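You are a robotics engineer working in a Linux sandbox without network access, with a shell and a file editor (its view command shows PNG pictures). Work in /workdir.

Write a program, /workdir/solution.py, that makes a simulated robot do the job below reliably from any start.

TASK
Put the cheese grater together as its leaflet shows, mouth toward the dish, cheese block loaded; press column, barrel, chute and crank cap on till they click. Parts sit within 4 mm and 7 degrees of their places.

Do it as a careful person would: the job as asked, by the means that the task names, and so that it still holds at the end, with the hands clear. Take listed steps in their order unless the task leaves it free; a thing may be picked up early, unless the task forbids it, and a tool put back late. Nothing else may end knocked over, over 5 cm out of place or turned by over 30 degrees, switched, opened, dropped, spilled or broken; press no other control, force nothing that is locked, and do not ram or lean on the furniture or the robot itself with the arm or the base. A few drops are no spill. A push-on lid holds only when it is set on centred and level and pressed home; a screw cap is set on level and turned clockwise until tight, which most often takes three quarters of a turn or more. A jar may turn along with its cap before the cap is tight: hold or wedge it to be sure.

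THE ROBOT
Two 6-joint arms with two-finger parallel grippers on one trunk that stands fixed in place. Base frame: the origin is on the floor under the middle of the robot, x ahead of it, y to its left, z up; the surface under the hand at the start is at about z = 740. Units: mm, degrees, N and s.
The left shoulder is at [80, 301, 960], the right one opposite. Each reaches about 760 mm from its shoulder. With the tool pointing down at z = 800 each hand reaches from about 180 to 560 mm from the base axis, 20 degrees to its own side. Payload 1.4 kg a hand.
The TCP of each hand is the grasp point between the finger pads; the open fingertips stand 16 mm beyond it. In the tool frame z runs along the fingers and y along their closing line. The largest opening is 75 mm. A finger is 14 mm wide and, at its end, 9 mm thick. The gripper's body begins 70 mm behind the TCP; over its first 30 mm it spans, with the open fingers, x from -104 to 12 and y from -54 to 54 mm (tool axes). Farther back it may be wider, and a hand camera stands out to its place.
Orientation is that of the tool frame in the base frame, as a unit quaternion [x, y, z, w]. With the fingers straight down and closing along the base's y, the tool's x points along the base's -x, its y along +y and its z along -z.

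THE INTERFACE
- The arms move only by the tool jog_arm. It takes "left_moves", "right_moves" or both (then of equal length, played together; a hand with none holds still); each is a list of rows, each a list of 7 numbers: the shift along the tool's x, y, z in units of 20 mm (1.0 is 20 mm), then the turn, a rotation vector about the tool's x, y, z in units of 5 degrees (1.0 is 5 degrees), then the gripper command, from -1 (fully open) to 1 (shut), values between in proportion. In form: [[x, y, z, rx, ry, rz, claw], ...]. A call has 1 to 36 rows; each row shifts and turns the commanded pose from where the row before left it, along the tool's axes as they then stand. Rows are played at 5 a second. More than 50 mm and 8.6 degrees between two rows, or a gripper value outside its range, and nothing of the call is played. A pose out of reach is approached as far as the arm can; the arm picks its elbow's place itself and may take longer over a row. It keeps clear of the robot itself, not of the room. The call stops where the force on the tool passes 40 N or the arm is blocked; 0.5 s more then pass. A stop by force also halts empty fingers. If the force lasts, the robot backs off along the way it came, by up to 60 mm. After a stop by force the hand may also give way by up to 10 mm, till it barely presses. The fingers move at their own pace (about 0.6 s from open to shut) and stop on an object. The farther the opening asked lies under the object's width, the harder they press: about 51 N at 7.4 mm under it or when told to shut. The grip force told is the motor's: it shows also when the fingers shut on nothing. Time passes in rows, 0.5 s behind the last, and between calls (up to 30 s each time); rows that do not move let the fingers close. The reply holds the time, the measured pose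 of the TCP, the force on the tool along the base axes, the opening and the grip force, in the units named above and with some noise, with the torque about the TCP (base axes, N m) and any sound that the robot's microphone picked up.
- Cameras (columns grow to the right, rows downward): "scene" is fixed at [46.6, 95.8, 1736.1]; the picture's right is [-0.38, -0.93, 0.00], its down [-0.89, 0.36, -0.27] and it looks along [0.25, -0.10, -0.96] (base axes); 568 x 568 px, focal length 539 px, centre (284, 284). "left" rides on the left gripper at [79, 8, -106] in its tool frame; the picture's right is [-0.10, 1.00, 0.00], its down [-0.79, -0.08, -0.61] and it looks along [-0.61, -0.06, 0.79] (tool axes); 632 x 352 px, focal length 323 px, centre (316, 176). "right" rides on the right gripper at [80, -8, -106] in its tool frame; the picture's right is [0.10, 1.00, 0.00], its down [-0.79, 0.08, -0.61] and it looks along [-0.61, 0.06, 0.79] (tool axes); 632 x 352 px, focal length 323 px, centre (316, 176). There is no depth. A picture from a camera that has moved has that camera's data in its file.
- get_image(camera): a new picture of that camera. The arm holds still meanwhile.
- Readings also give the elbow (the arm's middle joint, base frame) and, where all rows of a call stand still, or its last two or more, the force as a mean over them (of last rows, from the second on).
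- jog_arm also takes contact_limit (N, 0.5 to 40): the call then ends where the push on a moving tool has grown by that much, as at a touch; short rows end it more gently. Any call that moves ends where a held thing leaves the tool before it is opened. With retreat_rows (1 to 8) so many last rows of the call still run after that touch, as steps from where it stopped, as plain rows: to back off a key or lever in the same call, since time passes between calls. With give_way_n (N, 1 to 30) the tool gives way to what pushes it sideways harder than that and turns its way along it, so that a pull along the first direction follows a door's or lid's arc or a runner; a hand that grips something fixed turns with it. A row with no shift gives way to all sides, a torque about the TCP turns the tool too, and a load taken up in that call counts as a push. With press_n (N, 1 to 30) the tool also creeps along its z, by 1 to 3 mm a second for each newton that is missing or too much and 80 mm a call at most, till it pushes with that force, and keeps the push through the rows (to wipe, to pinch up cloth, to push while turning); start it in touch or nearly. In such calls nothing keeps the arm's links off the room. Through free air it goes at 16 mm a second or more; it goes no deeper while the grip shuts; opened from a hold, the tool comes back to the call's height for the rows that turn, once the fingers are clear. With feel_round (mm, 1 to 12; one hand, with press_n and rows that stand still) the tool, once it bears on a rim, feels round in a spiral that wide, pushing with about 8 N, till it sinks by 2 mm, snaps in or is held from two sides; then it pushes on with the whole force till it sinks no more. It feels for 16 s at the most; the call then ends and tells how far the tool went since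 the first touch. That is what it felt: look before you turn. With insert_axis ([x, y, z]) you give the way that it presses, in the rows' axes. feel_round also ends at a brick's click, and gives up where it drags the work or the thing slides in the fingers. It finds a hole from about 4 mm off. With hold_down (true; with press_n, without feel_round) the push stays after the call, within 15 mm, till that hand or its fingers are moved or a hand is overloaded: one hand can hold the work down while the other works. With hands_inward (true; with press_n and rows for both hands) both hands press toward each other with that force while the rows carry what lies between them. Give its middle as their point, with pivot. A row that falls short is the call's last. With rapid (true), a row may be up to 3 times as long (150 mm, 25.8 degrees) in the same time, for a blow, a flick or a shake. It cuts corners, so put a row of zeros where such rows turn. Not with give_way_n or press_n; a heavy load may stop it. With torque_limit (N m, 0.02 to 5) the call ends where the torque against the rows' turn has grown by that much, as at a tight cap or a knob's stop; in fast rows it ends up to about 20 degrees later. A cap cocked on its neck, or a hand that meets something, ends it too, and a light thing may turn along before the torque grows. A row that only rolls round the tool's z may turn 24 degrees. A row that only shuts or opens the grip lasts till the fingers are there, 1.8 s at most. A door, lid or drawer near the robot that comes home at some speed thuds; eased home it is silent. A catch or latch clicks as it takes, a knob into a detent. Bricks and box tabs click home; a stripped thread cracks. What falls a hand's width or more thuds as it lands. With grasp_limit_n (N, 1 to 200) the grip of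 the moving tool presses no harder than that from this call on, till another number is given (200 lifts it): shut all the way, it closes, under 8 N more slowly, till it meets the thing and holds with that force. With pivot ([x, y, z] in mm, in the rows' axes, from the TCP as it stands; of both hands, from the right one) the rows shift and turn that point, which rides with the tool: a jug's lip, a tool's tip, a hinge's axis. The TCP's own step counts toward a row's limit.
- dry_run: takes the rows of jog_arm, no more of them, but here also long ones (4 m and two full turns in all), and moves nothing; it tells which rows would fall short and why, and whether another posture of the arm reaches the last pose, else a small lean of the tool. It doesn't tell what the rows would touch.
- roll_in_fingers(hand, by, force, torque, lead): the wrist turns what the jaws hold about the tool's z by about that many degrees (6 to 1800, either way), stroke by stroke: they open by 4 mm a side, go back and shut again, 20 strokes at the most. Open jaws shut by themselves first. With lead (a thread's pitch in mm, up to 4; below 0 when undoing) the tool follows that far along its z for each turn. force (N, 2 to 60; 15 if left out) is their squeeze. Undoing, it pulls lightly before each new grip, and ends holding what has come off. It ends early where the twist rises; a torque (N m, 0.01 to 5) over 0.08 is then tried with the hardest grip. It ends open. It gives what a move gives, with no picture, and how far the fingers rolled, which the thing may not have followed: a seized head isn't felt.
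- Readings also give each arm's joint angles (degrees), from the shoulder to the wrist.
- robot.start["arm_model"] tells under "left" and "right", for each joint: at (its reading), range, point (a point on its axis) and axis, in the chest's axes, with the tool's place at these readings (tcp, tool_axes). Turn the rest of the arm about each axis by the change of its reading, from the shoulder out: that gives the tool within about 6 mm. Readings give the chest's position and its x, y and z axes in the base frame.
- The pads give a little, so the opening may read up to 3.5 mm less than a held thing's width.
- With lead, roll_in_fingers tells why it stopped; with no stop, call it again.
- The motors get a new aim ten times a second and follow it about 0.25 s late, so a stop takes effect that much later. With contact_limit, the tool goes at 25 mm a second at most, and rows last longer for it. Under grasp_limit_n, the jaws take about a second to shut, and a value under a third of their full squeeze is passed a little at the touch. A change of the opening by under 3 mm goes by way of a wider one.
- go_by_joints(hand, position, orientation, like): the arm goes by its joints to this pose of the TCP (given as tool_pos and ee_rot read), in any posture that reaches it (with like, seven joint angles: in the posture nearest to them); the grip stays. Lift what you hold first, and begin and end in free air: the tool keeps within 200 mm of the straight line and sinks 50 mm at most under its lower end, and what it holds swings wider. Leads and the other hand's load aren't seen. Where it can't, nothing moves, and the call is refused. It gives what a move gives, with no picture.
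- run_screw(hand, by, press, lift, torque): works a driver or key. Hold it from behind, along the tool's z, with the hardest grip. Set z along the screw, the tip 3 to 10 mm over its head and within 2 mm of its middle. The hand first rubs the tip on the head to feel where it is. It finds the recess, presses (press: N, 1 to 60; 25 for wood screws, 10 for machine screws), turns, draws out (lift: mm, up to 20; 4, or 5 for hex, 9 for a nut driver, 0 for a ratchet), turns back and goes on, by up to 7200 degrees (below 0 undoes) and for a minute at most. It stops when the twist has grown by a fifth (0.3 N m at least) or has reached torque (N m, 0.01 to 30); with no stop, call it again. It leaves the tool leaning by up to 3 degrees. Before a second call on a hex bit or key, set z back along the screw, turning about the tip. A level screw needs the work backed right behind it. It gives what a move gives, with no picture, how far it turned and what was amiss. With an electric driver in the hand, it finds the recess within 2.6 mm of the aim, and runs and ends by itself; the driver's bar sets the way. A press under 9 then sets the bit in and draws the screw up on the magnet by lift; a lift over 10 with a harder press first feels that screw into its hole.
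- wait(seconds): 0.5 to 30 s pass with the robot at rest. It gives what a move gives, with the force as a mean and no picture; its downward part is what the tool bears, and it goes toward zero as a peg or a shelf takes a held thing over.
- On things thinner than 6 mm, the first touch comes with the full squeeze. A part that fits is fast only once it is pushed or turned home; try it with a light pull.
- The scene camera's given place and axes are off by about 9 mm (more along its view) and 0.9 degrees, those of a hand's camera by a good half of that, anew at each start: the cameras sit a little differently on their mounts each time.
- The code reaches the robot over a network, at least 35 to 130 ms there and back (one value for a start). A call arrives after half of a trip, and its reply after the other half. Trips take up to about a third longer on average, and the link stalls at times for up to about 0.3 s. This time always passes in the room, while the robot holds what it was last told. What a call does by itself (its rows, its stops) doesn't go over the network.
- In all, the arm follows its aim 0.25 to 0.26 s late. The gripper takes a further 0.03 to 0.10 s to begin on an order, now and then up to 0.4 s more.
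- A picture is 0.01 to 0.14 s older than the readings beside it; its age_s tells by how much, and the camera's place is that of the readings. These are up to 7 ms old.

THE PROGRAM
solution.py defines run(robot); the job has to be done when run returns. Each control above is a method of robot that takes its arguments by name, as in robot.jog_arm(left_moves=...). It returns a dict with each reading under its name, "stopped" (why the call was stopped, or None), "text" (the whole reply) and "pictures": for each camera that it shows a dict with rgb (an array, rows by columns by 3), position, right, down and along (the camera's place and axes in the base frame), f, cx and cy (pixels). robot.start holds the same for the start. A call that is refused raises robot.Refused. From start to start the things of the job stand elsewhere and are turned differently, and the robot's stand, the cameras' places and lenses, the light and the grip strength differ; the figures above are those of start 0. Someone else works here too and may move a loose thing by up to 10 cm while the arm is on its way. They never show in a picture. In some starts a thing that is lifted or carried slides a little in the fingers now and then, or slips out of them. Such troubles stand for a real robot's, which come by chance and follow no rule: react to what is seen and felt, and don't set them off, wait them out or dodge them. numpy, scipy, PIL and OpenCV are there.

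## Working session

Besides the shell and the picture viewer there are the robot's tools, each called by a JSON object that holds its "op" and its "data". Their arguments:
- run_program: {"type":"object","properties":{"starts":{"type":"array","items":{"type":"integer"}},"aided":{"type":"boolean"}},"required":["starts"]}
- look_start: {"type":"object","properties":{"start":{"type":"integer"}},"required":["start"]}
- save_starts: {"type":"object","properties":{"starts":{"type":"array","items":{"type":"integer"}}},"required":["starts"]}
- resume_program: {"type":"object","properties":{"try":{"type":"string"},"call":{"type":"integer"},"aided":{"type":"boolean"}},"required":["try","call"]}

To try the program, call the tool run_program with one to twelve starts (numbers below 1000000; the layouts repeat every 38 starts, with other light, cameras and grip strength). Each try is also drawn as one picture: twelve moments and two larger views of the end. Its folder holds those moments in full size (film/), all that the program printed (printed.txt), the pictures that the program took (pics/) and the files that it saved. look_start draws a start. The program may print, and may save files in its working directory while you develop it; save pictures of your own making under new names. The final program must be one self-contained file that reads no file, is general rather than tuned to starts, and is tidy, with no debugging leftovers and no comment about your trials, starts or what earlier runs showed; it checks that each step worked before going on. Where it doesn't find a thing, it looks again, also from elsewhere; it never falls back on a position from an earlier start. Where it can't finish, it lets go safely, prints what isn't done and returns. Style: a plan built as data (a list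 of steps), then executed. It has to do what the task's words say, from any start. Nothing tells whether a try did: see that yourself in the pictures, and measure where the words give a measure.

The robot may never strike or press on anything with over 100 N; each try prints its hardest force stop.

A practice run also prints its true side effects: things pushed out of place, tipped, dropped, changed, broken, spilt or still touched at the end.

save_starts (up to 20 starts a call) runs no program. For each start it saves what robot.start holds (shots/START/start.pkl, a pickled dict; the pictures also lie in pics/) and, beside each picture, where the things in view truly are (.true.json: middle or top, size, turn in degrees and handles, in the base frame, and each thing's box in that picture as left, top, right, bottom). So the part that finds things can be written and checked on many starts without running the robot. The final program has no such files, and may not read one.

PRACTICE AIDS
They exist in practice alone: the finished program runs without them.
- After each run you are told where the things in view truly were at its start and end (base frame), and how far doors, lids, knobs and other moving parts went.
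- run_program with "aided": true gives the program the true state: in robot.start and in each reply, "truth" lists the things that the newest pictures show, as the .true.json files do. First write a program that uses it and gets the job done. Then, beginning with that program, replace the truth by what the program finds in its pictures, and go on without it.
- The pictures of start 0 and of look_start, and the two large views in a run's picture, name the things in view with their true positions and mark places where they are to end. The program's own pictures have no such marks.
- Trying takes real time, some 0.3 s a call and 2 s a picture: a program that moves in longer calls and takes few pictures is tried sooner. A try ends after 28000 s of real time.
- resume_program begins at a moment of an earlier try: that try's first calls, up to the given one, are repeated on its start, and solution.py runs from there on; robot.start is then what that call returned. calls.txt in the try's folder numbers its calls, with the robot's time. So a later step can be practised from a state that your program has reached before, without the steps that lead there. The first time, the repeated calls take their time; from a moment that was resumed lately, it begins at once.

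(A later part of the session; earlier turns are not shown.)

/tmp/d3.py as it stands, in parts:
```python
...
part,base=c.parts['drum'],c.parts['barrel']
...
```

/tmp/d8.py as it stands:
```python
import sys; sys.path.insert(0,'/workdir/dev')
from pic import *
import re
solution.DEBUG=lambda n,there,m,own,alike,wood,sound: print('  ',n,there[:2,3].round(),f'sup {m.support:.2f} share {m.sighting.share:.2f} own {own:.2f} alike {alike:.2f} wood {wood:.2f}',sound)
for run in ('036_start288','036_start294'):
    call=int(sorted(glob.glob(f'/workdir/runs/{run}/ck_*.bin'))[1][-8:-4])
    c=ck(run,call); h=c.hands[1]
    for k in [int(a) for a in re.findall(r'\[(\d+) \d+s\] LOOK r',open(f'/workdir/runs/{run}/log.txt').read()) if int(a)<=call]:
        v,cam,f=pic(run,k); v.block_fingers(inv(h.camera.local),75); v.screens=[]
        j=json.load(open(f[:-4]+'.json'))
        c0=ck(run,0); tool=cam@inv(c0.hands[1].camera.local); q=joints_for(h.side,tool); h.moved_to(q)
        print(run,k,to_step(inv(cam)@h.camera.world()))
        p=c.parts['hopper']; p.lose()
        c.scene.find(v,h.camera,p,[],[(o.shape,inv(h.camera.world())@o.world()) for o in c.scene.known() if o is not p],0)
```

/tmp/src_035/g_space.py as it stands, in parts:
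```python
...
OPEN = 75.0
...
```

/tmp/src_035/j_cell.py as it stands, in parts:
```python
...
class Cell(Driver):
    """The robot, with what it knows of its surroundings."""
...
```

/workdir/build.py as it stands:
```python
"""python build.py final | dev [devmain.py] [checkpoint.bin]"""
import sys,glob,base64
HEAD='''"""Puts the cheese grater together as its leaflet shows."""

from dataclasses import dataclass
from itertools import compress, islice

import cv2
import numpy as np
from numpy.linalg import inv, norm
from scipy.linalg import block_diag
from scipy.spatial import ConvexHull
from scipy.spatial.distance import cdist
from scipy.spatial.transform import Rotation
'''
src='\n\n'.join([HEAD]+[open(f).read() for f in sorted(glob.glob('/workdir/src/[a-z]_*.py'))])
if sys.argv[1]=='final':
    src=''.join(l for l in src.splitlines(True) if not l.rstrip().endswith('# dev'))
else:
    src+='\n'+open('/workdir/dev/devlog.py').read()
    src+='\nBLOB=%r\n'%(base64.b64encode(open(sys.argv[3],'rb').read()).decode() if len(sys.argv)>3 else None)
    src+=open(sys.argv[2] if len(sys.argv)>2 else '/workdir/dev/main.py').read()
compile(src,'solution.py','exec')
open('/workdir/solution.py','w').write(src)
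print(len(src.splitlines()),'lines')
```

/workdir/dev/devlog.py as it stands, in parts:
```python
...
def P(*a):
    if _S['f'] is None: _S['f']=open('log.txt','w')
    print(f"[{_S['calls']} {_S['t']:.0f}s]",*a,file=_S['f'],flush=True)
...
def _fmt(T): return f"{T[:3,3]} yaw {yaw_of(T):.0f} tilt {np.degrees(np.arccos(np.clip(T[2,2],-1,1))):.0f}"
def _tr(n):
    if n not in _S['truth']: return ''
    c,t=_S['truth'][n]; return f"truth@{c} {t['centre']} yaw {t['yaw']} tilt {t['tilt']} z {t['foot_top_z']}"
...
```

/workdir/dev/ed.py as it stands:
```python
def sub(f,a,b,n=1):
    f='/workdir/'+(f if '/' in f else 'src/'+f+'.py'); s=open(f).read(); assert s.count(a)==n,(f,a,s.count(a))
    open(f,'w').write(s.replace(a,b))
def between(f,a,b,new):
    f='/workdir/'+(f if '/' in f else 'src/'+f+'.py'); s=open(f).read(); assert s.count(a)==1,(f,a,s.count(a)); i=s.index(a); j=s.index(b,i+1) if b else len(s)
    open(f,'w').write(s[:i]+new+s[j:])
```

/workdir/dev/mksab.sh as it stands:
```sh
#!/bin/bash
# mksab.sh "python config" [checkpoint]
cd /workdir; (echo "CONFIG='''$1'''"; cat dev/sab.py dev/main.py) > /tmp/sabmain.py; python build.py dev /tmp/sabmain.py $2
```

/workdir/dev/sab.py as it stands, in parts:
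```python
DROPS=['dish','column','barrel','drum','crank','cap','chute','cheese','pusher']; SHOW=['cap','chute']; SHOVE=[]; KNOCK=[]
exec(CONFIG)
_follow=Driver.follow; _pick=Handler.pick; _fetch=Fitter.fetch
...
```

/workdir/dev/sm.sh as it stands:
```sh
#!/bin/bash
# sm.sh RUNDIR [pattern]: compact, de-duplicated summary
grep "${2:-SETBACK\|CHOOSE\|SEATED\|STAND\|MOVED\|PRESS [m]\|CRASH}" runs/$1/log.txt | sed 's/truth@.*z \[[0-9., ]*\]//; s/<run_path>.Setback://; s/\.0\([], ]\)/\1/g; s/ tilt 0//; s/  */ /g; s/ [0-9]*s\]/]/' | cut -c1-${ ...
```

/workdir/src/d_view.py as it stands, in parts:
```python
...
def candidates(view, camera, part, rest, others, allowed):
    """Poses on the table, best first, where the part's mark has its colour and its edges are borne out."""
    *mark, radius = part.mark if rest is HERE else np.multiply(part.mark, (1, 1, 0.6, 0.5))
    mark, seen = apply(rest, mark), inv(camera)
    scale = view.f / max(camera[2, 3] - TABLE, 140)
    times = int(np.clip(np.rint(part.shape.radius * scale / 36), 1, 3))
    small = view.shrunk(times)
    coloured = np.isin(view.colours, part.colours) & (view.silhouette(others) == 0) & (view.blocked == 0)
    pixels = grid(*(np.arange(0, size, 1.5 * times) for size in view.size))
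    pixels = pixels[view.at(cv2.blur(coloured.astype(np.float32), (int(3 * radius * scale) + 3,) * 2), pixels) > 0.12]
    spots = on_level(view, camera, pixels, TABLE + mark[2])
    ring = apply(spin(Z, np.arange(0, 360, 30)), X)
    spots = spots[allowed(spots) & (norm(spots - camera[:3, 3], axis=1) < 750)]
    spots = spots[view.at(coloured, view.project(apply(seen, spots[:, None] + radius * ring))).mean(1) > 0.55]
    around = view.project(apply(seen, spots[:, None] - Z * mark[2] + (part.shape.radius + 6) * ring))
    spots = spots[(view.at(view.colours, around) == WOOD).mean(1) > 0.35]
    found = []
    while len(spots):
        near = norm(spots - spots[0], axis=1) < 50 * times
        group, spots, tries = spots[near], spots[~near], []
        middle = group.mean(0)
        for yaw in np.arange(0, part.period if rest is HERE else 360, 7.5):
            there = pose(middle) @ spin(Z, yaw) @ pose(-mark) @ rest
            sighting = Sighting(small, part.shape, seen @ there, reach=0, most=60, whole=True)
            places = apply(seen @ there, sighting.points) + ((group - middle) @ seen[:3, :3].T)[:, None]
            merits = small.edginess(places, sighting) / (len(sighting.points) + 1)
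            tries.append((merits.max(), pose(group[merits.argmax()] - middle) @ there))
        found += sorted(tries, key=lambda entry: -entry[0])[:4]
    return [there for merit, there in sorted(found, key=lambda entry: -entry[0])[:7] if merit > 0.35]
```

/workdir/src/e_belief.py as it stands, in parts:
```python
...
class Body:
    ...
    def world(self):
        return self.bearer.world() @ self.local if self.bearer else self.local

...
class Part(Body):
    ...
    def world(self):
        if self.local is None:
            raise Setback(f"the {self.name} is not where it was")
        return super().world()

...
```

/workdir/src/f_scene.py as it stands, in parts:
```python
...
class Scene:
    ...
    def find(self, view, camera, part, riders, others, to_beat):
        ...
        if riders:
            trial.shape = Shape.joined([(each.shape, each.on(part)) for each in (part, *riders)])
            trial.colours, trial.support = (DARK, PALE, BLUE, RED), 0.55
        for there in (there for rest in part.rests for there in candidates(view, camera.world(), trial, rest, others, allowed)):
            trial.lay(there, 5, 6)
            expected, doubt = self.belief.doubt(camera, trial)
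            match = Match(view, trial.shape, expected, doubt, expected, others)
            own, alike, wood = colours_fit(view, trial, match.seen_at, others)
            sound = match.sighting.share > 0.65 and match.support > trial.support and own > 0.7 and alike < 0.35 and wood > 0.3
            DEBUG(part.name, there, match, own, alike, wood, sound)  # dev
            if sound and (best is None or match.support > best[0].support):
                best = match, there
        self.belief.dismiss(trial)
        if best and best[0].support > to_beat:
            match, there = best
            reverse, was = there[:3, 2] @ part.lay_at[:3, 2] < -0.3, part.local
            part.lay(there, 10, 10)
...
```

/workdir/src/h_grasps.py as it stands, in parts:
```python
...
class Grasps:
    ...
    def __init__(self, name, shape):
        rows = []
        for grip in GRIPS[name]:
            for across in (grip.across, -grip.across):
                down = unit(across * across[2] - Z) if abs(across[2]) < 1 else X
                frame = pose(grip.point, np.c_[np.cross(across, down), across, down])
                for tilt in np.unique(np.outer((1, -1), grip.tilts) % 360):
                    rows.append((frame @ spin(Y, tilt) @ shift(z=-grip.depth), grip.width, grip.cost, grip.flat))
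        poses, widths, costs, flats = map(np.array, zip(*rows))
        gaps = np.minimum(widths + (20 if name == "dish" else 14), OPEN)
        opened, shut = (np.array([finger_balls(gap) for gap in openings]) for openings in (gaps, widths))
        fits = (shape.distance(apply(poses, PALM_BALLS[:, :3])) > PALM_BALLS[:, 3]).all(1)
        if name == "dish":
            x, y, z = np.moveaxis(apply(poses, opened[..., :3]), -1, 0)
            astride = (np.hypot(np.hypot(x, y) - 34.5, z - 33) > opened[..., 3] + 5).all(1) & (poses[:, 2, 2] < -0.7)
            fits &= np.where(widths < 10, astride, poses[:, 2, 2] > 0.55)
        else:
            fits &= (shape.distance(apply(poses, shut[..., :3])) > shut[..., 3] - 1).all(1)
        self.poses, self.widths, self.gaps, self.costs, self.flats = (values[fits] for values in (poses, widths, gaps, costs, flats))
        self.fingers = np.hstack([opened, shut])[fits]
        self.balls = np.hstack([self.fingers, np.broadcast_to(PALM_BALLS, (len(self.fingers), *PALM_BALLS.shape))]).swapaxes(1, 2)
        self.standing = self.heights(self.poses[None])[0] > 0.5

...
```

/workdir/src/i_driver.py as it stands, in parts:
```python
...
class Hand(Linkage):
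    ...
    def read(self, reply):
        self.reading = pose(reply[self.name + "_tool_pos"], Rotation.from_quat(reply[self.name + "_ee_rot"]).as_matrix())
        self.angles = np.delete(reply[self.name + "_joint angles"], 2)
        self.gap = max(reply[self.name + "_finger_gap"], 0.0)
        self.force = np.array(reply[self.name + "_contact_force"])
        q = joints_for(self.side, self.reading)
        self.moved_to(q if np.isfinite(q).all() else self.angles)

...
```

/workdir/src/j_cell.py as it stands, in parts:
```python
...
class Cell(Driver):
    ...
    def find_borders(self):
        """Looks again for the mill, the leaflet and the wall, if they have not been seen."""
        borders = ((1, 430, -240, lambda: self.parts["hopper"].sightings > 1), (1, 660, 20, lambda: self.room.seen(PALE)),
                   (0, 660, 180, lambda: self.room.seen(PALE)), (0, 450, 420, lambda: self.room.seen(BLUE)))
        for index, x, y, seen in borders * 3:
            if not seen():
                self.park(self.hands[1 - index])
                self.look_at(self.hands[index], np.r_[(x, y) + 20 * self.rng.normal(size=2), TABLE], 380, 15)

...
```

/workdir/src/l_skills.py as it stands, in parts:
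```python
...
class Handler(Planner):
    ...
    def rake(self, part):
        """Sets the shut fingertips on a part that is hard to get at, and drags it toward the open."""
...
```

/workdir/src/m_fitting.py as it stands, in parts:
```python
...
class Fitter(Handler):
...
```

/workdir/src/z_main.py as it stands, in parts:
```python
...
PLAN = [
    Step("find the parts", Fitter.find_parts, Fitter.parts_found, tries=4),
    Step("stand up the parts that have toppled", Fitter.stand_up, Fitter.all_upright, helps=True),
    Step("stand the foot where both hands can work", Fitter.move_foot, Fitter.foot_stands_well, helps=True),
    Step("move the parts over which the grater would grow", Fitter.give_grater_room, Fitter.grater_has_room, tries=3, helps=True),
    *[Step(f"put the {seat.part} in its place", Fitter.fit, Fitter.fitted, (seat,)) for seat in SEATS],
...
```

```bash
cd /workdir; export OMP_NUM_THREADS=1 OPENBLAS_NUM_THREADS=1; cat > /tmp/e5.py <<'EOF'
exec(open('/workdir/dev/ed.py').read())
sub('d_view','[:7] if merit > 0.35]','[:7] if merit > 0.41 - 0.06 * times]')
sub('f_scene','''            sound = match.sighting.share > 0.65 and match.support''','''            whole = match.sighting.share > (0.5 if part.name == "hopper" else 0.65)
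            sound = whole and match.support''')
sub('j_cell','(1, 430, -240, lambda','(1, 350, -250, lambda')
sub('h_grasps','widths + (20 if name == "dish" else 14), OPEN)','widths + {"dish": 20, "top": 0}.get(name, 14), OPEN)')
s=open('/workdir/dev/sab.py').read()
s=s.replace("KNOCK=[]\n","KNOCK=[]; RAKE=[]; LOTS=[]\n",1)+'''
_init=Fitter.__init__
def init2(s,robot):
    _init(s,robot)
    if LOTS:
        n=LOTS[int(abs(sum(robot.start['left_tool_pos'])+sum(robot.start['right_tool_pos']))*10)%len(LOTS)]; P('SABOTAGE lot',n)
        if n: DROPS.append(n); RAKE.append(n)
Fitter.__init__=init2
_fp=Cell.find_parts
def fp2(s):
    _fp(s)
    for n in list(RAKE):
        if n not in DROPS:
            RAKE.remove(n); r=s.reach; s.reach=lambda p,pl,sp: r(p,pl,sp)-30*(np.arange(len(pl))==0); P('SABOTAGE rake',n,_tr(n))
            try: s.rake(s.parts[n])
            finally: del s.reach
            _fp(s); P('RAKED',n,_fmt(s.parts[n].world()),_tr(n))
Cell.find_parts=fp2
PLAN[0].do=fp2
'''
open('/workdir/dev/sab.py','w').write(s)
EOF
python /tmp/e5.py; python build.py dev; python /tmp/d8.py | grep -v "False" | cut -c1-60 | tr '\n' ';' | sed 's/036_start/\n/g' | sed 's/\[[^]]*\];//' ; (FK=a timeout 500 python dev/fake.py 5 2>&1 | tail -2) & python /tmp/fall.py cap,cheese 8; wait; dev/mksab.sh "DROPS=[];SHOW=[];LOTS=['drum','cap','crank','cheese','drum','cap','chute','pusher','column']"
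```

```text
2685 lines

288 22    hopper [ 314. -254.] sup 0.70 share 0.82 own 1.00 alike 0;
288 25 
288 28 
288 31 
288 51    hopper [ 320. -250.] sup 0.73 share 0.69 own 1.00 alike 0;   hopper [ 318. -242.] sup 0.61 share 0.69 own 1.00 alike 0;
288 54    hopper [ 317. -248.] sup 0.55 share 0.73 own 1.00 alike 0;
288 57 
294 22 
294 25 
294 28 
294 31 
294 51    hopper [ 335. -281.] sup 0.68 share 0.61 own 1.00 alike 0;
294 54    hopper [ 334. -283.] sup 0.77 share 0.52 own 1.00 alike 0;
294 57    hopper [ 338. -283.] sup 0.78 share 0.52 own 1.00 alike 0;the grater is put together
5 calls 422 secs 19
cap {'room': 18, 'raked': 24, 'ok': 14, 'none': 6, 'poor': 2} F449,35/90 F328,33/180 F474,138/180 F329,188/180 F301,65/90 F423,57/180
cheese {'raked': 21, 'ok': 22, 'room': 16, 'none': 5} F377,42/90 F366,204/90 F515,157/90 F429,52/0 F366,158/90
2741 lines
```

{"op": "run_program", "data": {"starts": [266,268,269,270,272,273,276,277,278,279,299,288], "aided": true}}

```text
start 266: the program ran to its end; ended at 1221 s after 933 calls; force stops 0; side effects: none; picture: runs/037_start266/film.png
truly, at the start (base frame, mm): grater foot middle [272.0, 101.0, 758.0], turned -90.0 degrees; cheese dish middle [391.0, 176.0, 757.0], turned 102.0 degrees; grater drum middle [517.0, 74.0, 788.0], turned -111.0 degrees; grater crank middle [414.0, -1.0, 759.0], turned 148.0 degrees; cheese block middle [310.0, -155.0, 758.0], turned 77.0 degrees; cheese pusher middle [517.0, -130.0, 771.0], turned 15.0 degrees; grater column middle [254.0, 239.0, 774.0], turned 165.0 degrees; grater barrel middle [518.0, 299.0, 783.0], turned -96.0 degrees; crank cap middle [410.0, 351.0, 747.0], turned 65.0 degrees; feed chute middle [293.0, -88.0, 761.0], turned 164.0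 degrees; mill hopper middle [365.0, -280.0, 770.0], turned 0.0 degrees
truly, at the end (base frame, mm): grater foot middle [272.0, 101.0, 758.0], turned -90.0 degrees; cheese dish middle [271.0, 136.0, 770.0], turned 99.0 degrees; grater drum middle [272.0, 54.0, 860.0], turned -179.0 degrees; grater crank middle [271.0, 7.0, 835.0], turned 154.0 degrees; cheese pusher middle [270.0, 57.0, 952.0], turned 91.0 degrees; grater column middle [272.0, 56.0, 793.0], turned 0.0 degrees; grater barrel middle [272.0, 60.0, 856.0], turned -89.0 degrees; crank cap middle [273.0, 7.0, 861.0], turned 0.0 degrees; feed chute middle [272.0, 56.0, 914.0], turned 91.0 degrees; mill hopper middle [365.0, -280.0, 770.0], turned 0.0 degrees; cast iron pot middle [335.0, -485.0, 778.0], turned -90.0 degrees
setback: the cheese slipped from the fingers
the grater is put together

start 268: the program ran to its end; ended at 1578 s after 1173 calls; force stops 0; side effects: none; picture: runs/037_start268/film.png
truly, at the start (base frame, mm): grater foot middle [322.0, 68.0, 758.0], turned -89.0 degrees; cheese dish middle [447.0, 172.0, 757.0], turned 105.0 degrees; grater drum middle [323.0, -101.0, 788.0], turned -157.0 degrees; grater crank middle [610.0, 143.0, 759.0], turned 114.0 degrees; cheese block middle [396.0, -97.0, 758.0], turned 136.0 degrees; cheese pusher middle [618.0, -164.0, 771.0], turned -25.0 degrees; grater column middle [535.0, -33.0, 774.0], turned 165.0 degrees; grater barrel middle [346.0, 358.0, 783.0], turned -133.0 degrees; crank cap middle [564.0, -98.0, 747.0], turned 141.0 degrees; feed chute middle [447.0, 59.0, 761.0], turned -174.0 degrees; mill hopper middle [415.0, -280.0, 770.0], turned 0.0 degrees; cast iron pot middle [385.0, -485.0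, 778.0], turned -90.0 degrees; cross bar middle [580.0, -460.0, 751.0], turned -180.0 degrees
truly, at the end (base frame, mm): grater foot middle [322.0, 68.0, 758.0], turned -89.0 degrees; cheese dish middle [321.0, 103.0, 770.0], turned 70.0 degrees; grater drum middle [323.0, 22.0, 860.0], turned 1.0 degrees; grater crank middle [325.0, -24.0, 835.0], turned 31.0 degrees; cheese pusher middle [324.0, 24.0, 952.0], turned 90.0 degrees; grater column middle [323.0, 23.0, 793.0], turned -89.0 degrees; grater barrel middle [323.0, 27.0, 856.0], turned -89.0 degrees; crank cap middle [324.0, -24.0, 861.0], turned -180.0 degrees; feed chute middle [323.0, 23.0, 914.0], turned -90.0 degrees; mill hopper middle [415.0, -280.0, 770.0], turned 0.0 degrees; cast iron pot middle [385.0, -485.0, 778.0], turned -90.0 degrees
setback: the column slipped from the fingers
setback: the drum is not where it was
the grater is put together

start 269: the program ran to its end; ended at 1549 s after 1139 calls; force stops 0; side effects: none; picture: runs/037_start269/film.png
truly, at the start (base frame, mm): grater foot middle [306.0, 130.0, 758.0], turned -94.0 degrees; cheese dish middle [389.0, 303.0, 757.0], turned 7.0 degrees; grater drum middle [428.0, 64.0, 788.0], turned -79.0 degrees; grater crank middle [458.0, -80.0, 759.0], turned -74.0 degrees; cheese block middle [492.0, 253.0, 758.0], turned 75.0 degrees; cheese pusher middle [369.0, -12.0, 771.0], turned 41.0 degrees; grater column middle [218.0, 189.0, 774.0], turned -90.0 degrees; grater barrel middle [509.0, 396.0, 783.0], turned -175.0 degrees; crank cap middle [428.0, 207.0, 747.0], turned -48.0 degrees; feed chute middle [295.0, -71.0, 761.0], turned 173.0 degrees; cast iron pot middle [335.0, -435.0,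 778.0], turned -90.0 degrees; mill hopper middle [365.0, -230.0, 770.0], turned 0.0 degrees; cross bar middle [530.0, -410.0, 751.0], turned -180.0 degrees; sieve disc middle [300.0, -615.0, 751.0], turned 90.0 degrees; mill paddle middle [435.0, -620.0, 786.0], turned 120.0 degrees; mill crank middle [535.0, -591.0, 760.0], turned -90.0 degrees
truly, at the end (base frame, mm): grater foot middle [306.0, 130.0, 758.0], turned -94.0 degrees; cheese dish middle [309.0, 165.0, 770.0], turned -137.0 degrees; grater drum middle [303.0, 83.0, 860.0], turned 174.0 degrees; grater crank middle [304.0, 36.0, 835.0], turned 12.0 degrees; cheese pusher middle [305.0, 86.0, 952.0], turned 88.0 degrees; grater column middle [303.0, 85.0, 793.0], turned -4.0 degrees; grater barrel middle [303.0, 89.0, 856.0], turned -93.0 degrees; crank cap middle [301.0, 36.0, 861.0], turned 177.0 degrees; feed chute middle [303.0, 85.0, 914.0], turned 88.0 degrees; mill hopper middle [365.0, -230.0, 770.0], turned 0.0 degrees; cast iron pot middle [335.0, -435.0, 778.0], turned -90.0 degrees; cross bar middle [530.0, -410.0, 751.0], turned -180.0 degrees
setback: a move was stopped: stopped in row 24 (left hand): the held thing left the tool; the commanded pose is now the measured one
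setback: the crank slipped from the fingers
the grater is put together

start 270: the program ran to its end; ended at 1624 s after 1156 calls; force stops 0; side effects: none; picture: runs/037_start270/film.png
truly, at the start (base frame, mm): grater foot middle [314.0, 23.0, 758.0], turned -70.0 degrees; cheese dish middle [450.0, 72.0, 757.0], turned -179.0 degrees; grater drum middle [557.0, 251.0, 788.0], turned -175.0 degrees; grater crank middle [561.0, 3.0, 759.0], turned 131.0 degrees; cheese block middle [351.0, -129.0, 758.0], turned 79.0 degrees; cheese pusher middle [443.0, 181.0, 771.0], turned 25.0 degrees; grater column middle [465.0, 310.0, 774.0], turned -54.0 degrees; grater barrel middle [360.0, 357.0, 783.0], turned 137.0 degrees; crank cap middle [421.0, -105.0, 747.0], turned 128.0 degrees; feed chute middle [278.0, -158.0, 761.0], turned 4.0 degrees; cast iron pot middle [335.0, -485.0, 778.0], turned -90.0 degrees; mill hopper middle [365.0, -280.0, 770.0], turned 0.0 degrees; sieve disc middle [300.0, -665.0, 751.0], turned 90.0 degrees; cross bar middle [530.0, -460.0, 751.0], turned -180.0 degrees; mill paddle middle [435.0, -670.0, 786.0], turned 120.0 degrees; mill crank middle [535.0, -641.0, 760.0], turned -90.0 degrees
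truly, at the end (base frame, mm): grater foot middle [315.0, 23.0, 758.0], turned -70.0 degrees; cheese dish middle [302.0, 55.0, 770.0], turned -76.0 degrees; grater drum middle [331.0, -22.0, 860.0], turned 20.0 degrees; grater crank middle [344.0, -66.0, 834.0], turned 163.0 degrees; cheese pusher middle [328.0, -20.0, 952.0], turned -69.0 degrees; grater column middle [330.0, -19.0, 793.0], turned 110.0 degrees; grater barrel middle [328.0, -16.0, 856.0], turned -70.0 degrees; crank cap middle [346.0, -66.0, 860.0], turned -160.0 degrees; feed chute middle [330.0, -20.0, 914.0], turned -69.0 degrees; mill hopper middle [365.0, -280.0, 770.0], turned 0.0 degrees; cast iron pot middle [335.0, -485.0, 778.0], turned -90.0 degrees
setback: the column slipped from the fingers
setback: the barrel has slid in the fingers
the grater is put together

start 272: the program ran to its end; ended at 1332 s after 996 calls; force stops 0; side effects: none; picture: runs/037_start272/film.png
truly, at the start (base frame, mm): grater foot middle [309.0, -11.0, 758.0], turned -90.0 degrees; cheese dish middle [365.0, 145.0, 757.0], turned 105.0 degrees; grater drum middle [530.0, 181.0, 788.0], turned 80.0 degrees; grater crank middle [446.0, -50.0, 759.0], turned -103.0 degrees; cheese block middle [277.0, 128.0, 758.0], turned 168.0 degrees; cheese pusher middle [240.0, -148.0, 771.0], turned -170.0 degrees; grater column middle [461.0, 265.0, 774.0], turned -145.0 degrees; grater barrel middle [314.0, 270.0, 783.0], turned -40.0 degrees; crank cap middle [504.0, -109.0, 747.0], turned -159.0 degrees; feed chute middle [338.0, -159.0, 761.0], turned 99.0 degrees; mill hopper middle [365.0, -280.0, 770.0], turned 0.0 degrees
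truly, at the end (base frame, mm): grater foot middle [310.0, -11.0, 758.0], turned -90.0 degrees; cheese dish middle [311.0, 26.0, 770.0], turned 166.0 degrees; grater drum middle [310.0, -59.0, 860.0], turned 179.0 degrees; grater crank middle [314.0, -105.0, 835.0], turned 18.0 degrees; cheese pusher middle [311.0, -56.0, 952.0], turned 89.0 degrees; grater column middle [310.0, -56.0, 793.0], turned 89.0 degrees; grater barrel middle [310.0, -52.0, 856.0], turned -89.0 degrees; feed chute middle [310.0, -57.0, 914.0], turned 89.0 degrees; mill hopper middle [365.0, -280.0, 770.0], turned 0.0 degrees; cast iron pot middle [335.0, -485.0, 778.0], turned -90.0 degrees
setback: the left hand met something
setback: the left hand met something
the grater is put together

start 273: the program ran to its end; ended at 1368 s after 1027 calls; force stops 0; side effects: none; picture: runs/037_start273/film.png
truly, at the start (base frame, mm): grater foot middle [465.0, 162.0, 758.0], turned -88.0 degrees; cheese dish middle [643.0, 134.0, 757.0], turned 166.0 degrees; grater drum middle [491.0, 407.0, 788.0], turned 169.0 degrees; grater crank middle [507.0, 21.0, 759.0], turned -92.0 degrees; cheese block middle [380.0, -26.0, 758.0], turned -96.0 degrees; cheese pusher middle [647.0, -96.0, 771.0], turned -62.0 degrees; grater column middle [409.0, 367.0, 774.0], turned 121.0 degrees; grater barrel middle [602.0, 286.0, 783.0], turned -62.0 degrees; crank cap middle [429.0, -82.0, 747.0], turned 80.0 degrees; feed chute middle [442.0, 0.0, 761.0], turned -54.0 degrees; cast iron pot middle [485.0, -435.0, 778.0], turned -90.0 degrees; mill hopper middle [515.0, -230.0, 770.0], turned 0.0 degrees; sieve disc middle [450.0, -615.0, 751.0], turned 90.0 degrees; mill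 paddle middle [585.0, -620.0, 786.0], turned 120.0 degrees; cross bar middle [680.0, -410.0, 751.0], turned -180.0 degrees
truly, at the end (base frame, mm): grater foot middle [465.0, 162.0, 758.0], turned -88.0 degrees; cheese dish middle [465.0, 197.0, 770.0], turned 106.0 degrees; grater drum middle [467.0, 115.0, 860.0], turned 3.0 degrees; grater crank middle [468.0, 69.0, 834.0], turned 148.0 degrees; cheese pusher middle [465.0, 116.0, 952.0], turned -87.0 degrees; grater column middle [467.0, 117.0, 793.0], turned 2.0 degrees; grater barrel middle [466.0, 121.0, 856.0], turned -86.0 degrees; crank cap middle [470.0, 68.0, 860.0], turned 3.0 degrees; feed chute middle [467.0, 117.0, 914.0], turned -87.0 degrees; mill hopper middle [515.0, -230.0, 770.0], turned 0.0 degrees; cast iron pot middle [485.0, -435.0, 778.0], turned -90.0 degrees
setback: the cap slipped from the fingers
setback: the pusher is not seen where it was
the grater is put together

start 276: the program ran to its end; ended at 1402 s after 1049 calls; force stops 0; side effects: none; picture: runs/037_start276/film.png
truly, at the start (base frame, mm): grater foot middle [393.0, 93.0, 758.0], turned -93.0 degrees; cheese dish middle [513.0, 126.0, 757.0], turned 155.0 degrees; grater drum middle [375.0, 413.0, 788.0], turned 5.0 degrees; grater crank middle [634.0, 294.0, 759.0], turned 25.0 degrees; cheese block middle [629.0, 66.0, 758.0], turned 19.0 degrees; cheese pusher middle [552.0, -21.0, 771.0], turned -168.0 degrees; grater column middle [507.0, 253.0, 774.0], turned -12.0 degrees; grater barrel middle [399.0, 277.0, 783.0], turned -66.0 degrees; crank cap middle [506.0, 339.0, 747.0], turned 126.0 degrees; feed chute middle [469.0, -94.0, 761.0], turned 4.0 degrees; cast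 iron pot middle [435.0, -435.0, 778.0], turned -90.0 degrees; mill hopper middle [465.0, -230.0, 770.0], turned 0.0 degrees; sieve disc middle [400.0, -615.0, 751.0], turned 90.0 degrees; cross bar middle [630.0, -410.0, 751.0], turned -180.0 degrees; mill paddle middle [535.0, -620.0, 786.0], turned 120.0 degrees
truly, at the end (base frame, mm): grater foot middle [393.0, 93.0, 758.0], turned -93.0 degrees; cheese dish middle [396.0, 128.0, 770.0], turned 137.0 degrees; grater drum middle [391.0, 46.0, 860.0], turned 178.0 degrees; grater crank middle [387.0, -1.0, 835.0], turned 156.0 degrees; cheese pusher middle [389.0, 49.0, 952.0], turned 89.0 degrees; grater column middle [391.0, 48.0, 793.0], turned -2.0 degrees; grater barrel middle [391.0, 52.0, 856.0], turned -92.0 degrees; crank cap middle [389.0, -1.0, 861.0], turned 177.0 degrees; feed chute middle [391.0, 48.0, 914.0], turned 89.0 degrees; mill hopper middle [465.0, -230.0, 770.0], turned 0.0 degrees; cast iron pot middle [435.0, -435.0, 778.0], turned -90.0 degrees
setback: the pusher slipped from the fingers
the grater is put together

start 277: the program ran to its end; ended at 2025 s after 1512 calls; force stops 0; side effects: none; picture: runs/037_start277/film.png
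truly, at the start (base frame, mm): grater foot middle [362.0, 20.0, 758.0], turned 79.0 degrees; cheese dish middle [579.0, 109.0, 757.0], turned -61.0 degrees; grater drum middle [500.0, -114.0, 788.0], turned 135.0 degrees; grater crank middle [319.0, 156.0, 759.0], turned -171.0 degrees; cheese block middle [304.0, -105.0, 758.0], turned 159.0 degrees; cheese pusher middle [467.0, 103.0, 771.0], turned -81.0 degrees; grater column middle [363.0, 323.0, 774.0], turned -41.0 degrees; grater barrel middle [465.0, 242.0, 783.0], turned 0.0 degrees; crank cap middle [380.0, -130.0, 747.0], turned 58.0 degrees; feed chute middle [565.0, -20.0, 761.0], turned 9.0 degrees; mill hopper middle [415.0, -280.0, 770.0], turned 0.0 degrees; cast iron pot middle [385.0, -485.0, 778.0], turned -90.0 degrees
truly, at the end (base frame, mm): grater foot middle [362.0, 20.0, 758.0], turned 79.0 degrees; cheese dish middle [355.0, -17.0, 770.0], turned -158.0 degrees; grater drum middle [371.0, 67.0, 860.0], turned -12.0 degrees; grater crank middle [384.0, 112.0, 836.0], turned -21.0 degrees; cheese pusher middle [369.0, 63.0, 952.0], turned -101.0 degrees; grater column middle [371.0, 64.0, 793.0], turned 167.0 degrees; grater barrel middle [370.0, 60.0, 856.0], turned 78.0 degrees; crank cap middle [381.0, 112.0, 861.0], turned -13.0 degrees; feed chute middle [370.0, 64.0, 914.0], turned 79.0 degrees; mill hopper middle [415.0, -280.0, 770.0], turned 0.0 degrees; cast iron pot middle [385.0, -485.0, 778.0], turned -90.0 degrees
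setback: the drum slipped from the fingers
setback: the drum could not be taken the right way
setback: the cap did not go in
setback: a joint of the grater has popped open
the grater is put together

start 278: the program ran to its end; ended at 1973 s after 1397 calls; force stops 0; side effects: none; picture: runs/037_start278/film.png
truly, at the start (base frame, mm): grater foot middle [396.0, 67.0, 758.0], turned -99.0 degrees; cheese dish middle [566.0, 80.0, 757.0], turned 87.0 degrees; grater drum middle [506.0, -10.0, 788.0], turned -5.0 degrees; grater crank middle [587.0, 236.0, 759.0], turned 21.0 degrees; cheese block middle [440.0, -108.0, 758.0], turned -35.0 degrees; cheese pusher middle [604.0, -11.0, 771.0], turned -132.0 degrees; grater column middle [386.0, 305.0, 774.0], turned 166.0 degrees; grater barrel middle [489.0, 300.0, 783.0], turned 42.0 degrees; crank cap middle [402.0, 226.0, 747.0], turned 75.0 degrees; feed chute middle [597.0, -115.0, 761.0], turned 115.0 degrees; cast iron pot middle [435.0, -485.0, 778.0], turned -90.0 degrees; mill hopper middle [465.0, -280.0, 770.0], turned 0.0 degrees; sieve disc middle [400.0, -665.0, 751.0], turned 90.0 degrees; cross bar middle [630.0, -460.0, 751.0], turned -180.0 degrees; mill paddle middle [535.0, -670.0, 786.0], turned 120.0 degrees
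truly, at the end (base frame, mm): grater foot middle [397.0, 67.0, 758.0], turned -99.0 degrees; cheese dish middle [402.0, 101.0, 770.0], turned 51.0 degrees; grater drum middle [389.0, 20.0, 860.0], turned -6.0 degrees; grater crank middle [385.0, -26.0, 835.0], turned 64.0 degrees; cheese pusher middle [390.0, 22.0, 952.0], turned -97.0 degrees; grater column middle [390.0, 22.0, 793.0], turned 82.0 degrees; grater barrel middle [390.0, 26.0, 856.0], turned -97.0 degrees; crank cap middle [384.0, -26.0, 861.0], turned 173.0 degrees; feed chute middle [390.0, 22.0, 914.0], turned 83.0 degrees; mill hopper middle [465.0, -280.0, 770.0], turned 0.0 degrees; cast iron pot middle [435.0, -485.0, 778.0], turned -90.0 degrees
setback: the column slipped from the fingers
setback: the barrel has slid in the fingers
setback: a move was stopped: stopped in row 2 (left hand): the held thing left the tool; the commanded pose is now the measured one
setback: the cap did not go in
the grater is put together

start 279: the program ran to its end; ended at 1414 s after 1085 calls; force stops 0; side effects: none; picture: runs/037_start279/film.png
truly, at the start (base frame, mm): grater foot middle [355.0, 120.0, 758.0], turned -90.0 degrees; cheese dish middle [530.0, 139.0, 757.0], turned 165.0 degrees; grater drum middle [450.0, 427.0, 788.0], turned 70.0 degrees; grater crank middle [493.0, 48.0, 759.0], turned -28.0 degrees; cheese block middle [294.0, -79.0, 758.0], turned 98.0 degrees; cheese pusher middle [440.0, 133.0, 771.0], turned 84.0 degrees; grater column middle [582.0, 225.0, 774.0], turned 20.0 degrees; grater barrel middle [462.0, 269.0, 783.0], turned -171.0 degrees; crank cap middle [426.0, -30.0, 747.0], turned 95.0 degrees; feed chute middle [361.0, -64.0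, 761.0], turned -76.0 degrees; mill hopper middle [415.0, -230.0, 770.0], turned 0.0 degrees; cast iron pot middle [385.0, -435.0, 778.0], turned -90.0 degrees
truly, at the end (base frame, mm): grater foot middle [355.0, 120.0, 758.0], turned -90.0 degrees; cheese dish middle [356.0, 154.0, 770.0], turned 102.0 degrees; grater drum middle [355.0, 72.0, 860.0], turned 3.0 degrees; grater crank middle [359.0, 26.0, 834.0], turned 23.0 degrees; cheese pusher middle [356.0, 73.0, 952.0], turned 92.0 degrees; grater barrel middle [355.0, 78.0, 856.0], turned -89.0 degrees; crank cap middle [356.0, 25.0, 860.0], turned -179.0 degrees; feed chute middle [355.0, 74.0, 914.0], turned -88.0 degrees; mill hopper middle [415.0, -230.0, 770.0], turned 0.0 degrees; cast iron pot middle [385.0, -435.0, 778.0], turned -90.0 degrees
setback: the crank slipped from the fingers
setback: a joint of the grater has popped open
the grater is put together

start 299: the program ran to its end; ended at 1418 s after 1058 calls; force stops 0; side effects: none; picture: runs/037_start299/film.png
truly, at the start (base frame, mm): grater foot middle [398.0, 178.0, 758.0], turned 74.0 degrees; cheese dish middle [605.0, 104.0, 757.0], turned 117.0 degrees; grater drum middle [635.0, 235.0, 788.0], turned -63.0 degrees; grater crank middle [563.0, 9.0, 759.0], turned 144.0 degrees; cheese block middle [457.0, 19.0, 758.0], turned -141.0 degrees; cheese pusher middle [513.0, 112.0, 771.0], turned -45.0 degrees; grater column middle [492.0, 373.0, 774.0], turned 136.0 degrees; grater barrel middle [351.0, 388.0, 783.0], turned 94.0 degrees; crank cap middle [615.0, 354.0, 747.0], turned -6.0 degrees; feed chute middle [370.0, -53.0, 761.0], turned 38.0 degrees; cast iron pot middle [435.0, -435.0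, 778.0], turned -90.0 degrees; mill hopper middle [465.0, -230.0, 770.0], turned 0.0 degrees; sieve disc middle [400.0, -615.0, 751.0], turned 90.0 degrees; cross bar middle [630.0, -410.0, 751.0], turned -180.0 degrees; mill paddle middle [535.0, -620.0, 786.0], turned 120.0 degrees
truly, at the end (base frame, mm): grater foot middle [417.0, 138.0, 758.0], turned 102.0 degrees; cheese dish middle [423.0, 102.0, 770.0], turned 32.0 degrees; grater drum middle [408.0, 185.0, 860.0], turned -175.0 degrees; grater crank middle [399.0, 231.0, 834.0], turned -109.0 degrees; cheese pusher middle [409.0, 184.0, 952.0], turned -82.0 degrees; grater barrel middle [409.0, 179.0, 856.0], turned 100.0 degrees; crank cap middle [400.0, 231.0, 861.0], turned 10.0 degrees; feed chute middle [409.0, 183.0, 914.0], turned 98.0 degrees; mill hopper middle [465.0, -230.0, 770.0], turned 0.0 degrees; cast iron pot middle [435.0, -435.0, 778.0], turned -90.0 degrees
setback: the pusher slipped from the fingers
the grater is put together

start 288: the program ran to its end; ended at 1389 s after 968 calls; force stops 0; side effects: none; picture: runs/037_start288/film.png
truly, at the start (base frame, mm): grater foot middle [309.0, 225.0, 758.0], turned 98.0 degrees; cheese dish middle [431.0, 205.0, 757.0], turned -111.0 degrees; grater drum middle [548.0, 178.0, 788.0], turned 16.0 degrees; grater crank middle [461.0, 95.0, 759.0], turned 48.0 degrees; cheese block middle [335.0, -116.0, 758.0], turned 139.0 degrees; cheese pusher middle [549.0, -97.0, 771.0], turned 59.0 degrees; grater column middle [370.0, 363.0, 774.0], turned -52.0 degrees; grater barrel middle [480.0, 371.0, 783.0], turned -167.0 degrees; crank cap middle [457.0, -30.0, 747.0], turned -115.0 degrees; feed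 chute middle [349.0, -41.0, 761.0], turned 11.0 degrees; mill hopper middle [365.0, -230.0, 770.0], turned 0.0 degrees
truly, at the end (base frame, mm): grater foot middle [314.0, 113.0, 758.0], turned 99.0 degrees; cheese dish middle [319.0, 76.0, 770.0], turned 160.0 degrees; grater drum middle [307.0, 160.0, 860.0], turned -173.0 degrees; cheese pusher middle [308.0, 157.0, 952.0], turned 98.0 degrees; grater column middle [307.0, 157.0, 793.0], turned -172.0 degrees; grater barrel middle [307.0, 153.0, 856.0], turned 98.0 degrees; feed chute middle [307.0, 157.0, 914.0], turned -82.0 degrees; mill hopper middle [365.0, -230.0, 770.0], turned 0.0 degrees; cast iron pot middle [335.0, -435.0, 778.0], turned -90.0 degrees; cross bar middle [530.0, -410.0, 751.0], turned -180.0 degrees
setback: the foot is not seen where it was
setback: a move was stopped: stopped in row 4 (left hand): the held thing left the tool; the commanded pose is now the measured one
setback: the pusher slipped from the fingers
setback: the right hand met something
the grater is put together
```

```bash
cd /workdir; for d in runs/037_start*; do echo "== ${d: -3} $(grep 'STEP end' $d/log.txt | grep -o 'ROOM [0-9]* [0-9]* -[0-9]*\|clicks.*' | tr '\n' ' ')"; grep "SABOTAGE rake\|DRAG\|RAKED\|TURNED" $d/log.txt | sed 's/\.0\([], ]\)/\1/g; s/ [0-9]*s\]/]/; s/ z \[[0-9., ]*\]//; s/  */ /g; s/\(\.[0-9]\)[0-9]*/\1/g' | cut -c1-130; done
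```

```text
== 266 ROOM 422 611 -368 clicks 4-0/4 
[784] SABOTAGE rake cheese truth@784 [320, -123, 758] yaw 78 tilt 0
[784] DRAG cheese [ 319.3 -125.8 757.9] [40. 0. 0.] 26.6 56.6 66.6 0.0
[816] RAKED cheese [ 352.3 -124.5 740. ] yaw 80 tilt 0 truth@816 [353, -121, 758] yaw 79 tilt 0
== 268 ROOM 429 661 -360 clicks 4-0/4 
[129] SABOTAGE rake column truth@129 [399, 23, 757] yaw -64 tilt 90
[129] DRAG column [396. 29. 755.7] [ 37. -15.3 0. ] -6.0 41.9 84.5 0.0
[164] RAKED column [441.3 -20.1 756. ] yaw 65 tilt 89 truth@164 [428, 6, 757] yaw -64 tilt 90
== 269 ROOM 473 589 -313 clicks 4-0/4 
[574] SABOTAGE rake crank truth@574 [405, -92, 759] yaw -53 tilt 0
[574] DRAG crank [399.4 -89. 758.8] [40. 0. 0.] 24.0 54.0 66.6 0.0
[610] RAKED crank [434.6 -88.6 740. ] yaw -52 tilt 0 truth@610 [440, -92, 759] yaw -53 tilt 0
== 270 ROOM 422 616 -364 clicks 4-0/4 
[155] SABOTAGE rake column truth@155 [588, 102, 757] yaw 41 tilt 90
[155] DRAG column [585.4 101.5 756.5] [-40. 0. 0.] -8.2 44.2 83.6 40.0
[183] RAKED column [569.1 70.2 756.5] yaw -7 tilt 89 truth@183 [590, 101, 757] yaw 61 tilt 90
[183] DRAG column [586.1 100.2 756.8] [-40. 0. 0.] -8.4 44.0 84.1 40.0
== 272 ROOM 420 631 -370 clicks 4-0/4 
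[373] SABOTAGE rake drum truth@373 [381, 135, 788] yaw 104 tilt 0
[373] DRAG drum [382.8 130. 788. ] [37. 15.3 0. ] 26.6 56.6 66.6 0.0
== 273 ROOM 471 743 -318 clicks 4-0/4 
[688] SABOTAGE rake cap truth@688 [482, 26, 747] yaw 91 tilt 0
[688] DRAG cap [477.1 24.2 747.3] [-37. -15.3 0. ] 16.9 53.1 63.6 40.0
[724] RAKED cap [448.5 8.4 740. ] yaw 97 tilt 0 truth@724 [453, 10, 747] yaw 90 tilt 0
== 276 ROOM 479 716 -309 clicks 4-0/4 
[914] SABOTAGE rake pusher truth@914 [507, 90, 760] yaw -90 tilt 83
[914] DRAG pusher [514. 97. 759.5] [15.3 37. 0. ] 26.6 56.6 65.2 0.0
[945] RAKED pusher [521.8 76.8 754.2] yaw 92 tilt 82 truth@945 [514, 101, 760] yaw -90 tilt 83
== 277 ROOM 423 636 -367 clicks 5-1/4 
[274] SABOTAGE rake drum truth@274 [441, -146, 766] yaw 118 tilt 92
[274] DRAG drum [ 432.4 -148.9 766. ] [15.3 37. 0. ] 26.6 56.6 66.6 0.0
[313] RAKED drum [485.7 -96.8 767.3] yaw 28 tilt 92 truth@313 [453, -118, 765] yaw 118 tilt 92
== 278 ROOM 432 665 -359 clicks 4-0/4 
[149] SABOTAGE rake column truth@149 [466, 238, 757] yaw 49 tilt 90
[149] DRAG column [451.8 245.5 756.7] [-15.3 -37. 0. ] -2.2 41.8 78.7 20.0
[188] RAKED column [414.3 243.4 756.1] yaw 15 tilt 89 truth@188 [453, 214, 757] yaw 48 tilt 90
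== 279 ROOM 476 647 -314 clicks 5-1/4 
[441] SABOTAGE rake crank truth@441 [473, 98, 751] yaw 90 tilt 86
[441] DRAG crank [468.6 96.4 750.9] [28.3 28.3 0. ] -9.2 41.6 79.5 40.0
[481] RAKED crank [480.7 135.2 749.9] yaw 89 tilt 87 truth@481 [504, 136, 751] yaw 90 tilt 86
== 288 ROOM 464 623 -325 clicks 4-0/4 
[844] SABOTAGE rake pusher truth@844 [234, 7, 760] yaw 115 tilt 83
[844] DRAG pusher [234.1 -0.6 758.7] [ 28.3 -28.3 0. ] 22.2 54.8 67.1 20.0
== 299 ROOM 480 711 -312 clicks 4-0/4 
[73] SABOTAGE rake pusher truth@73 [568, -60, 771] yaw -50 tilt 0
[73] DRAG pusher [568.1 -56.2 770.8] [-37. 15.3 0. ] 26.4 56.6 62.7 40.0
[111] RAKED pusher [535.2 -41.7 740. ] yaw 129 tilt 0 truth@111 [534, -46, 771] yaw -50 tilt 0
```

```bash
cd /workdir; for s in 268 270 272 277 278 279 288; do echo "== $s"; W=130 dev/sm.sh 037_start$s 'SETBACK\|PRESS missed\|heard: pop' ; done
```

```text
== 268
[122] SETBACK sees_held < inspect < hover < fit < attempt :: the column slipped from the fingers
[595] SETBACK world < read_square < fetch < fetch2 < fit < attempt :: the drum is not where it was
[946] PRESS missed cap left 9.2 [-0.6 1.5 6.9 0.1 -0.3 -0.3] F [-2.9 -5.2 -0.9] clicks 2 0
== 270
[136] SETBACK sees_held < inspect < hover < fit < attempt :: the column slipped from the fingers
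[451] SETBACK inspect < pick < pick2 < fetch < fetch2 < fit :: the barrel has slid in the fingers
[882] PRESS missed cap left 8.2 [ 0.2 -2. 5.6 -0.1 0.2 0.1] F [-3.1 -4. 1.2] clicks 2 0
== 272
[364] SETBACK step_to < creep < line_up < attempt :: the left hand met something
[382] SETBACK step_to < creep < line_up < rake < fp2 < fetch :: the left hand met something
[741] PRESS missed cap left 9.7 [ 0.8 -1.3 7.7 0.5 0.1 0.3] F [-0.4 -5.9 -3.2] clicks 2 0
== 277
[268] SETBACK sees_held < way_down < set_down < fetch < fetch2 < fit :: the drum slipped from the fingers
[596] SETBACK fetch < fetch2 < fit < attempt :: the drum could not be taken the right way
[938] PRESS missed cap left 11 [ 1.7 -2.3 9.4 0.1 -0.5 -0.3] F [ 3.3 4.9 -1.4] clicks 2 0
[988] PRESS missed cap left 11.1 [ 4.1 -0.8 8.3 -0. -0.3 -0.2] F [ 0.7 5.2 -1.7] clicks 2 0
[1057] PRESS missed cap left 10.5 [ 2. 4.1 8.9 0.1 -0.3 -0.6] F [2.6 6.2 0.9] clicks 2 0
[1058] SETBACK engage < fit < attempt :: the cap did not go in
[1147] text: heard: pop
[1147] PRESS missed cap left 8.4 [ 1. -1.2 8. -0.1 -0.3 -0.6] F [-3.4 2.4 2.1] clicks 2 1
[1148] SETBACK check_joints < engage < fit < attempt :: a joint of the grater has popped open
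== 278
[112] SETBACK sees_held < inspect < hover < fit < attempt :: the column slipped from the fingers
[357] SETBACK inspect < hover < fit < attempt :: the barrel has slid in the fingers
[664] SETBACK jog < nudge < step_to < creep < pick < pick2 :: a move was stopped: stopped in row 2 (left hand): the held thing lef
[958] PRESS missed cap left 10.4 [-0.9 2. 9.7 0. -0.4 0. ] F [ 0.1 -1.1 -0.3] clicks 2 0
[1008] PRESS missed cap left 10.1 [-2.9 0.4 8.4 -0.3 -0.2 0.2] F [ 0.9 -3.3 -6.4] clicks 2 0
[1079] PRESS missed cap left 10.4 [-1.4 -3.8 9. -0.2 0.1 -0. ] F [ 2.4 -2.9 -5.5] clicks 2 0
[1081] SETBACK engage < fit < attempt :: the cap did not go in
== 279
[423] SETBACK sees_held < way_down < set_down < fetch < fetch2 < fit :: the crank slipped from the fingers
[828] PRESS missed chute left 5.6 [ 2.8 -0.3 5.5 -0.4 0. -0.2] F [-1.8 1.3 3.3] clicks 3 0
[844] text: heard: pop
[844] PRESS missed chute left 5.3 [ 0.8 0.5 4.9 0.1 -0.1 -2. ] F [ 0.4 -0.7 5.6] clicks 3 1
[846] SETBACK check_joints < engage < fit < attempt :: a joint of the grater has popped open
== 288
[51] SETBACK seize < move_foot < attempt :: the foot is not seen where it was
[360] SETBACK jog < nudge < step_to < creep < pick < pick2 :: a move was stopped: stopped in row 4 (left hand): the held thing lef
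[837] SETBACK sees_held < inspect < hover < fit < attempt :: the pusher slipped from the fingers
[857] SETBACK step_to < line_up < rake < fp2 < attempt :: the right hand met something
```

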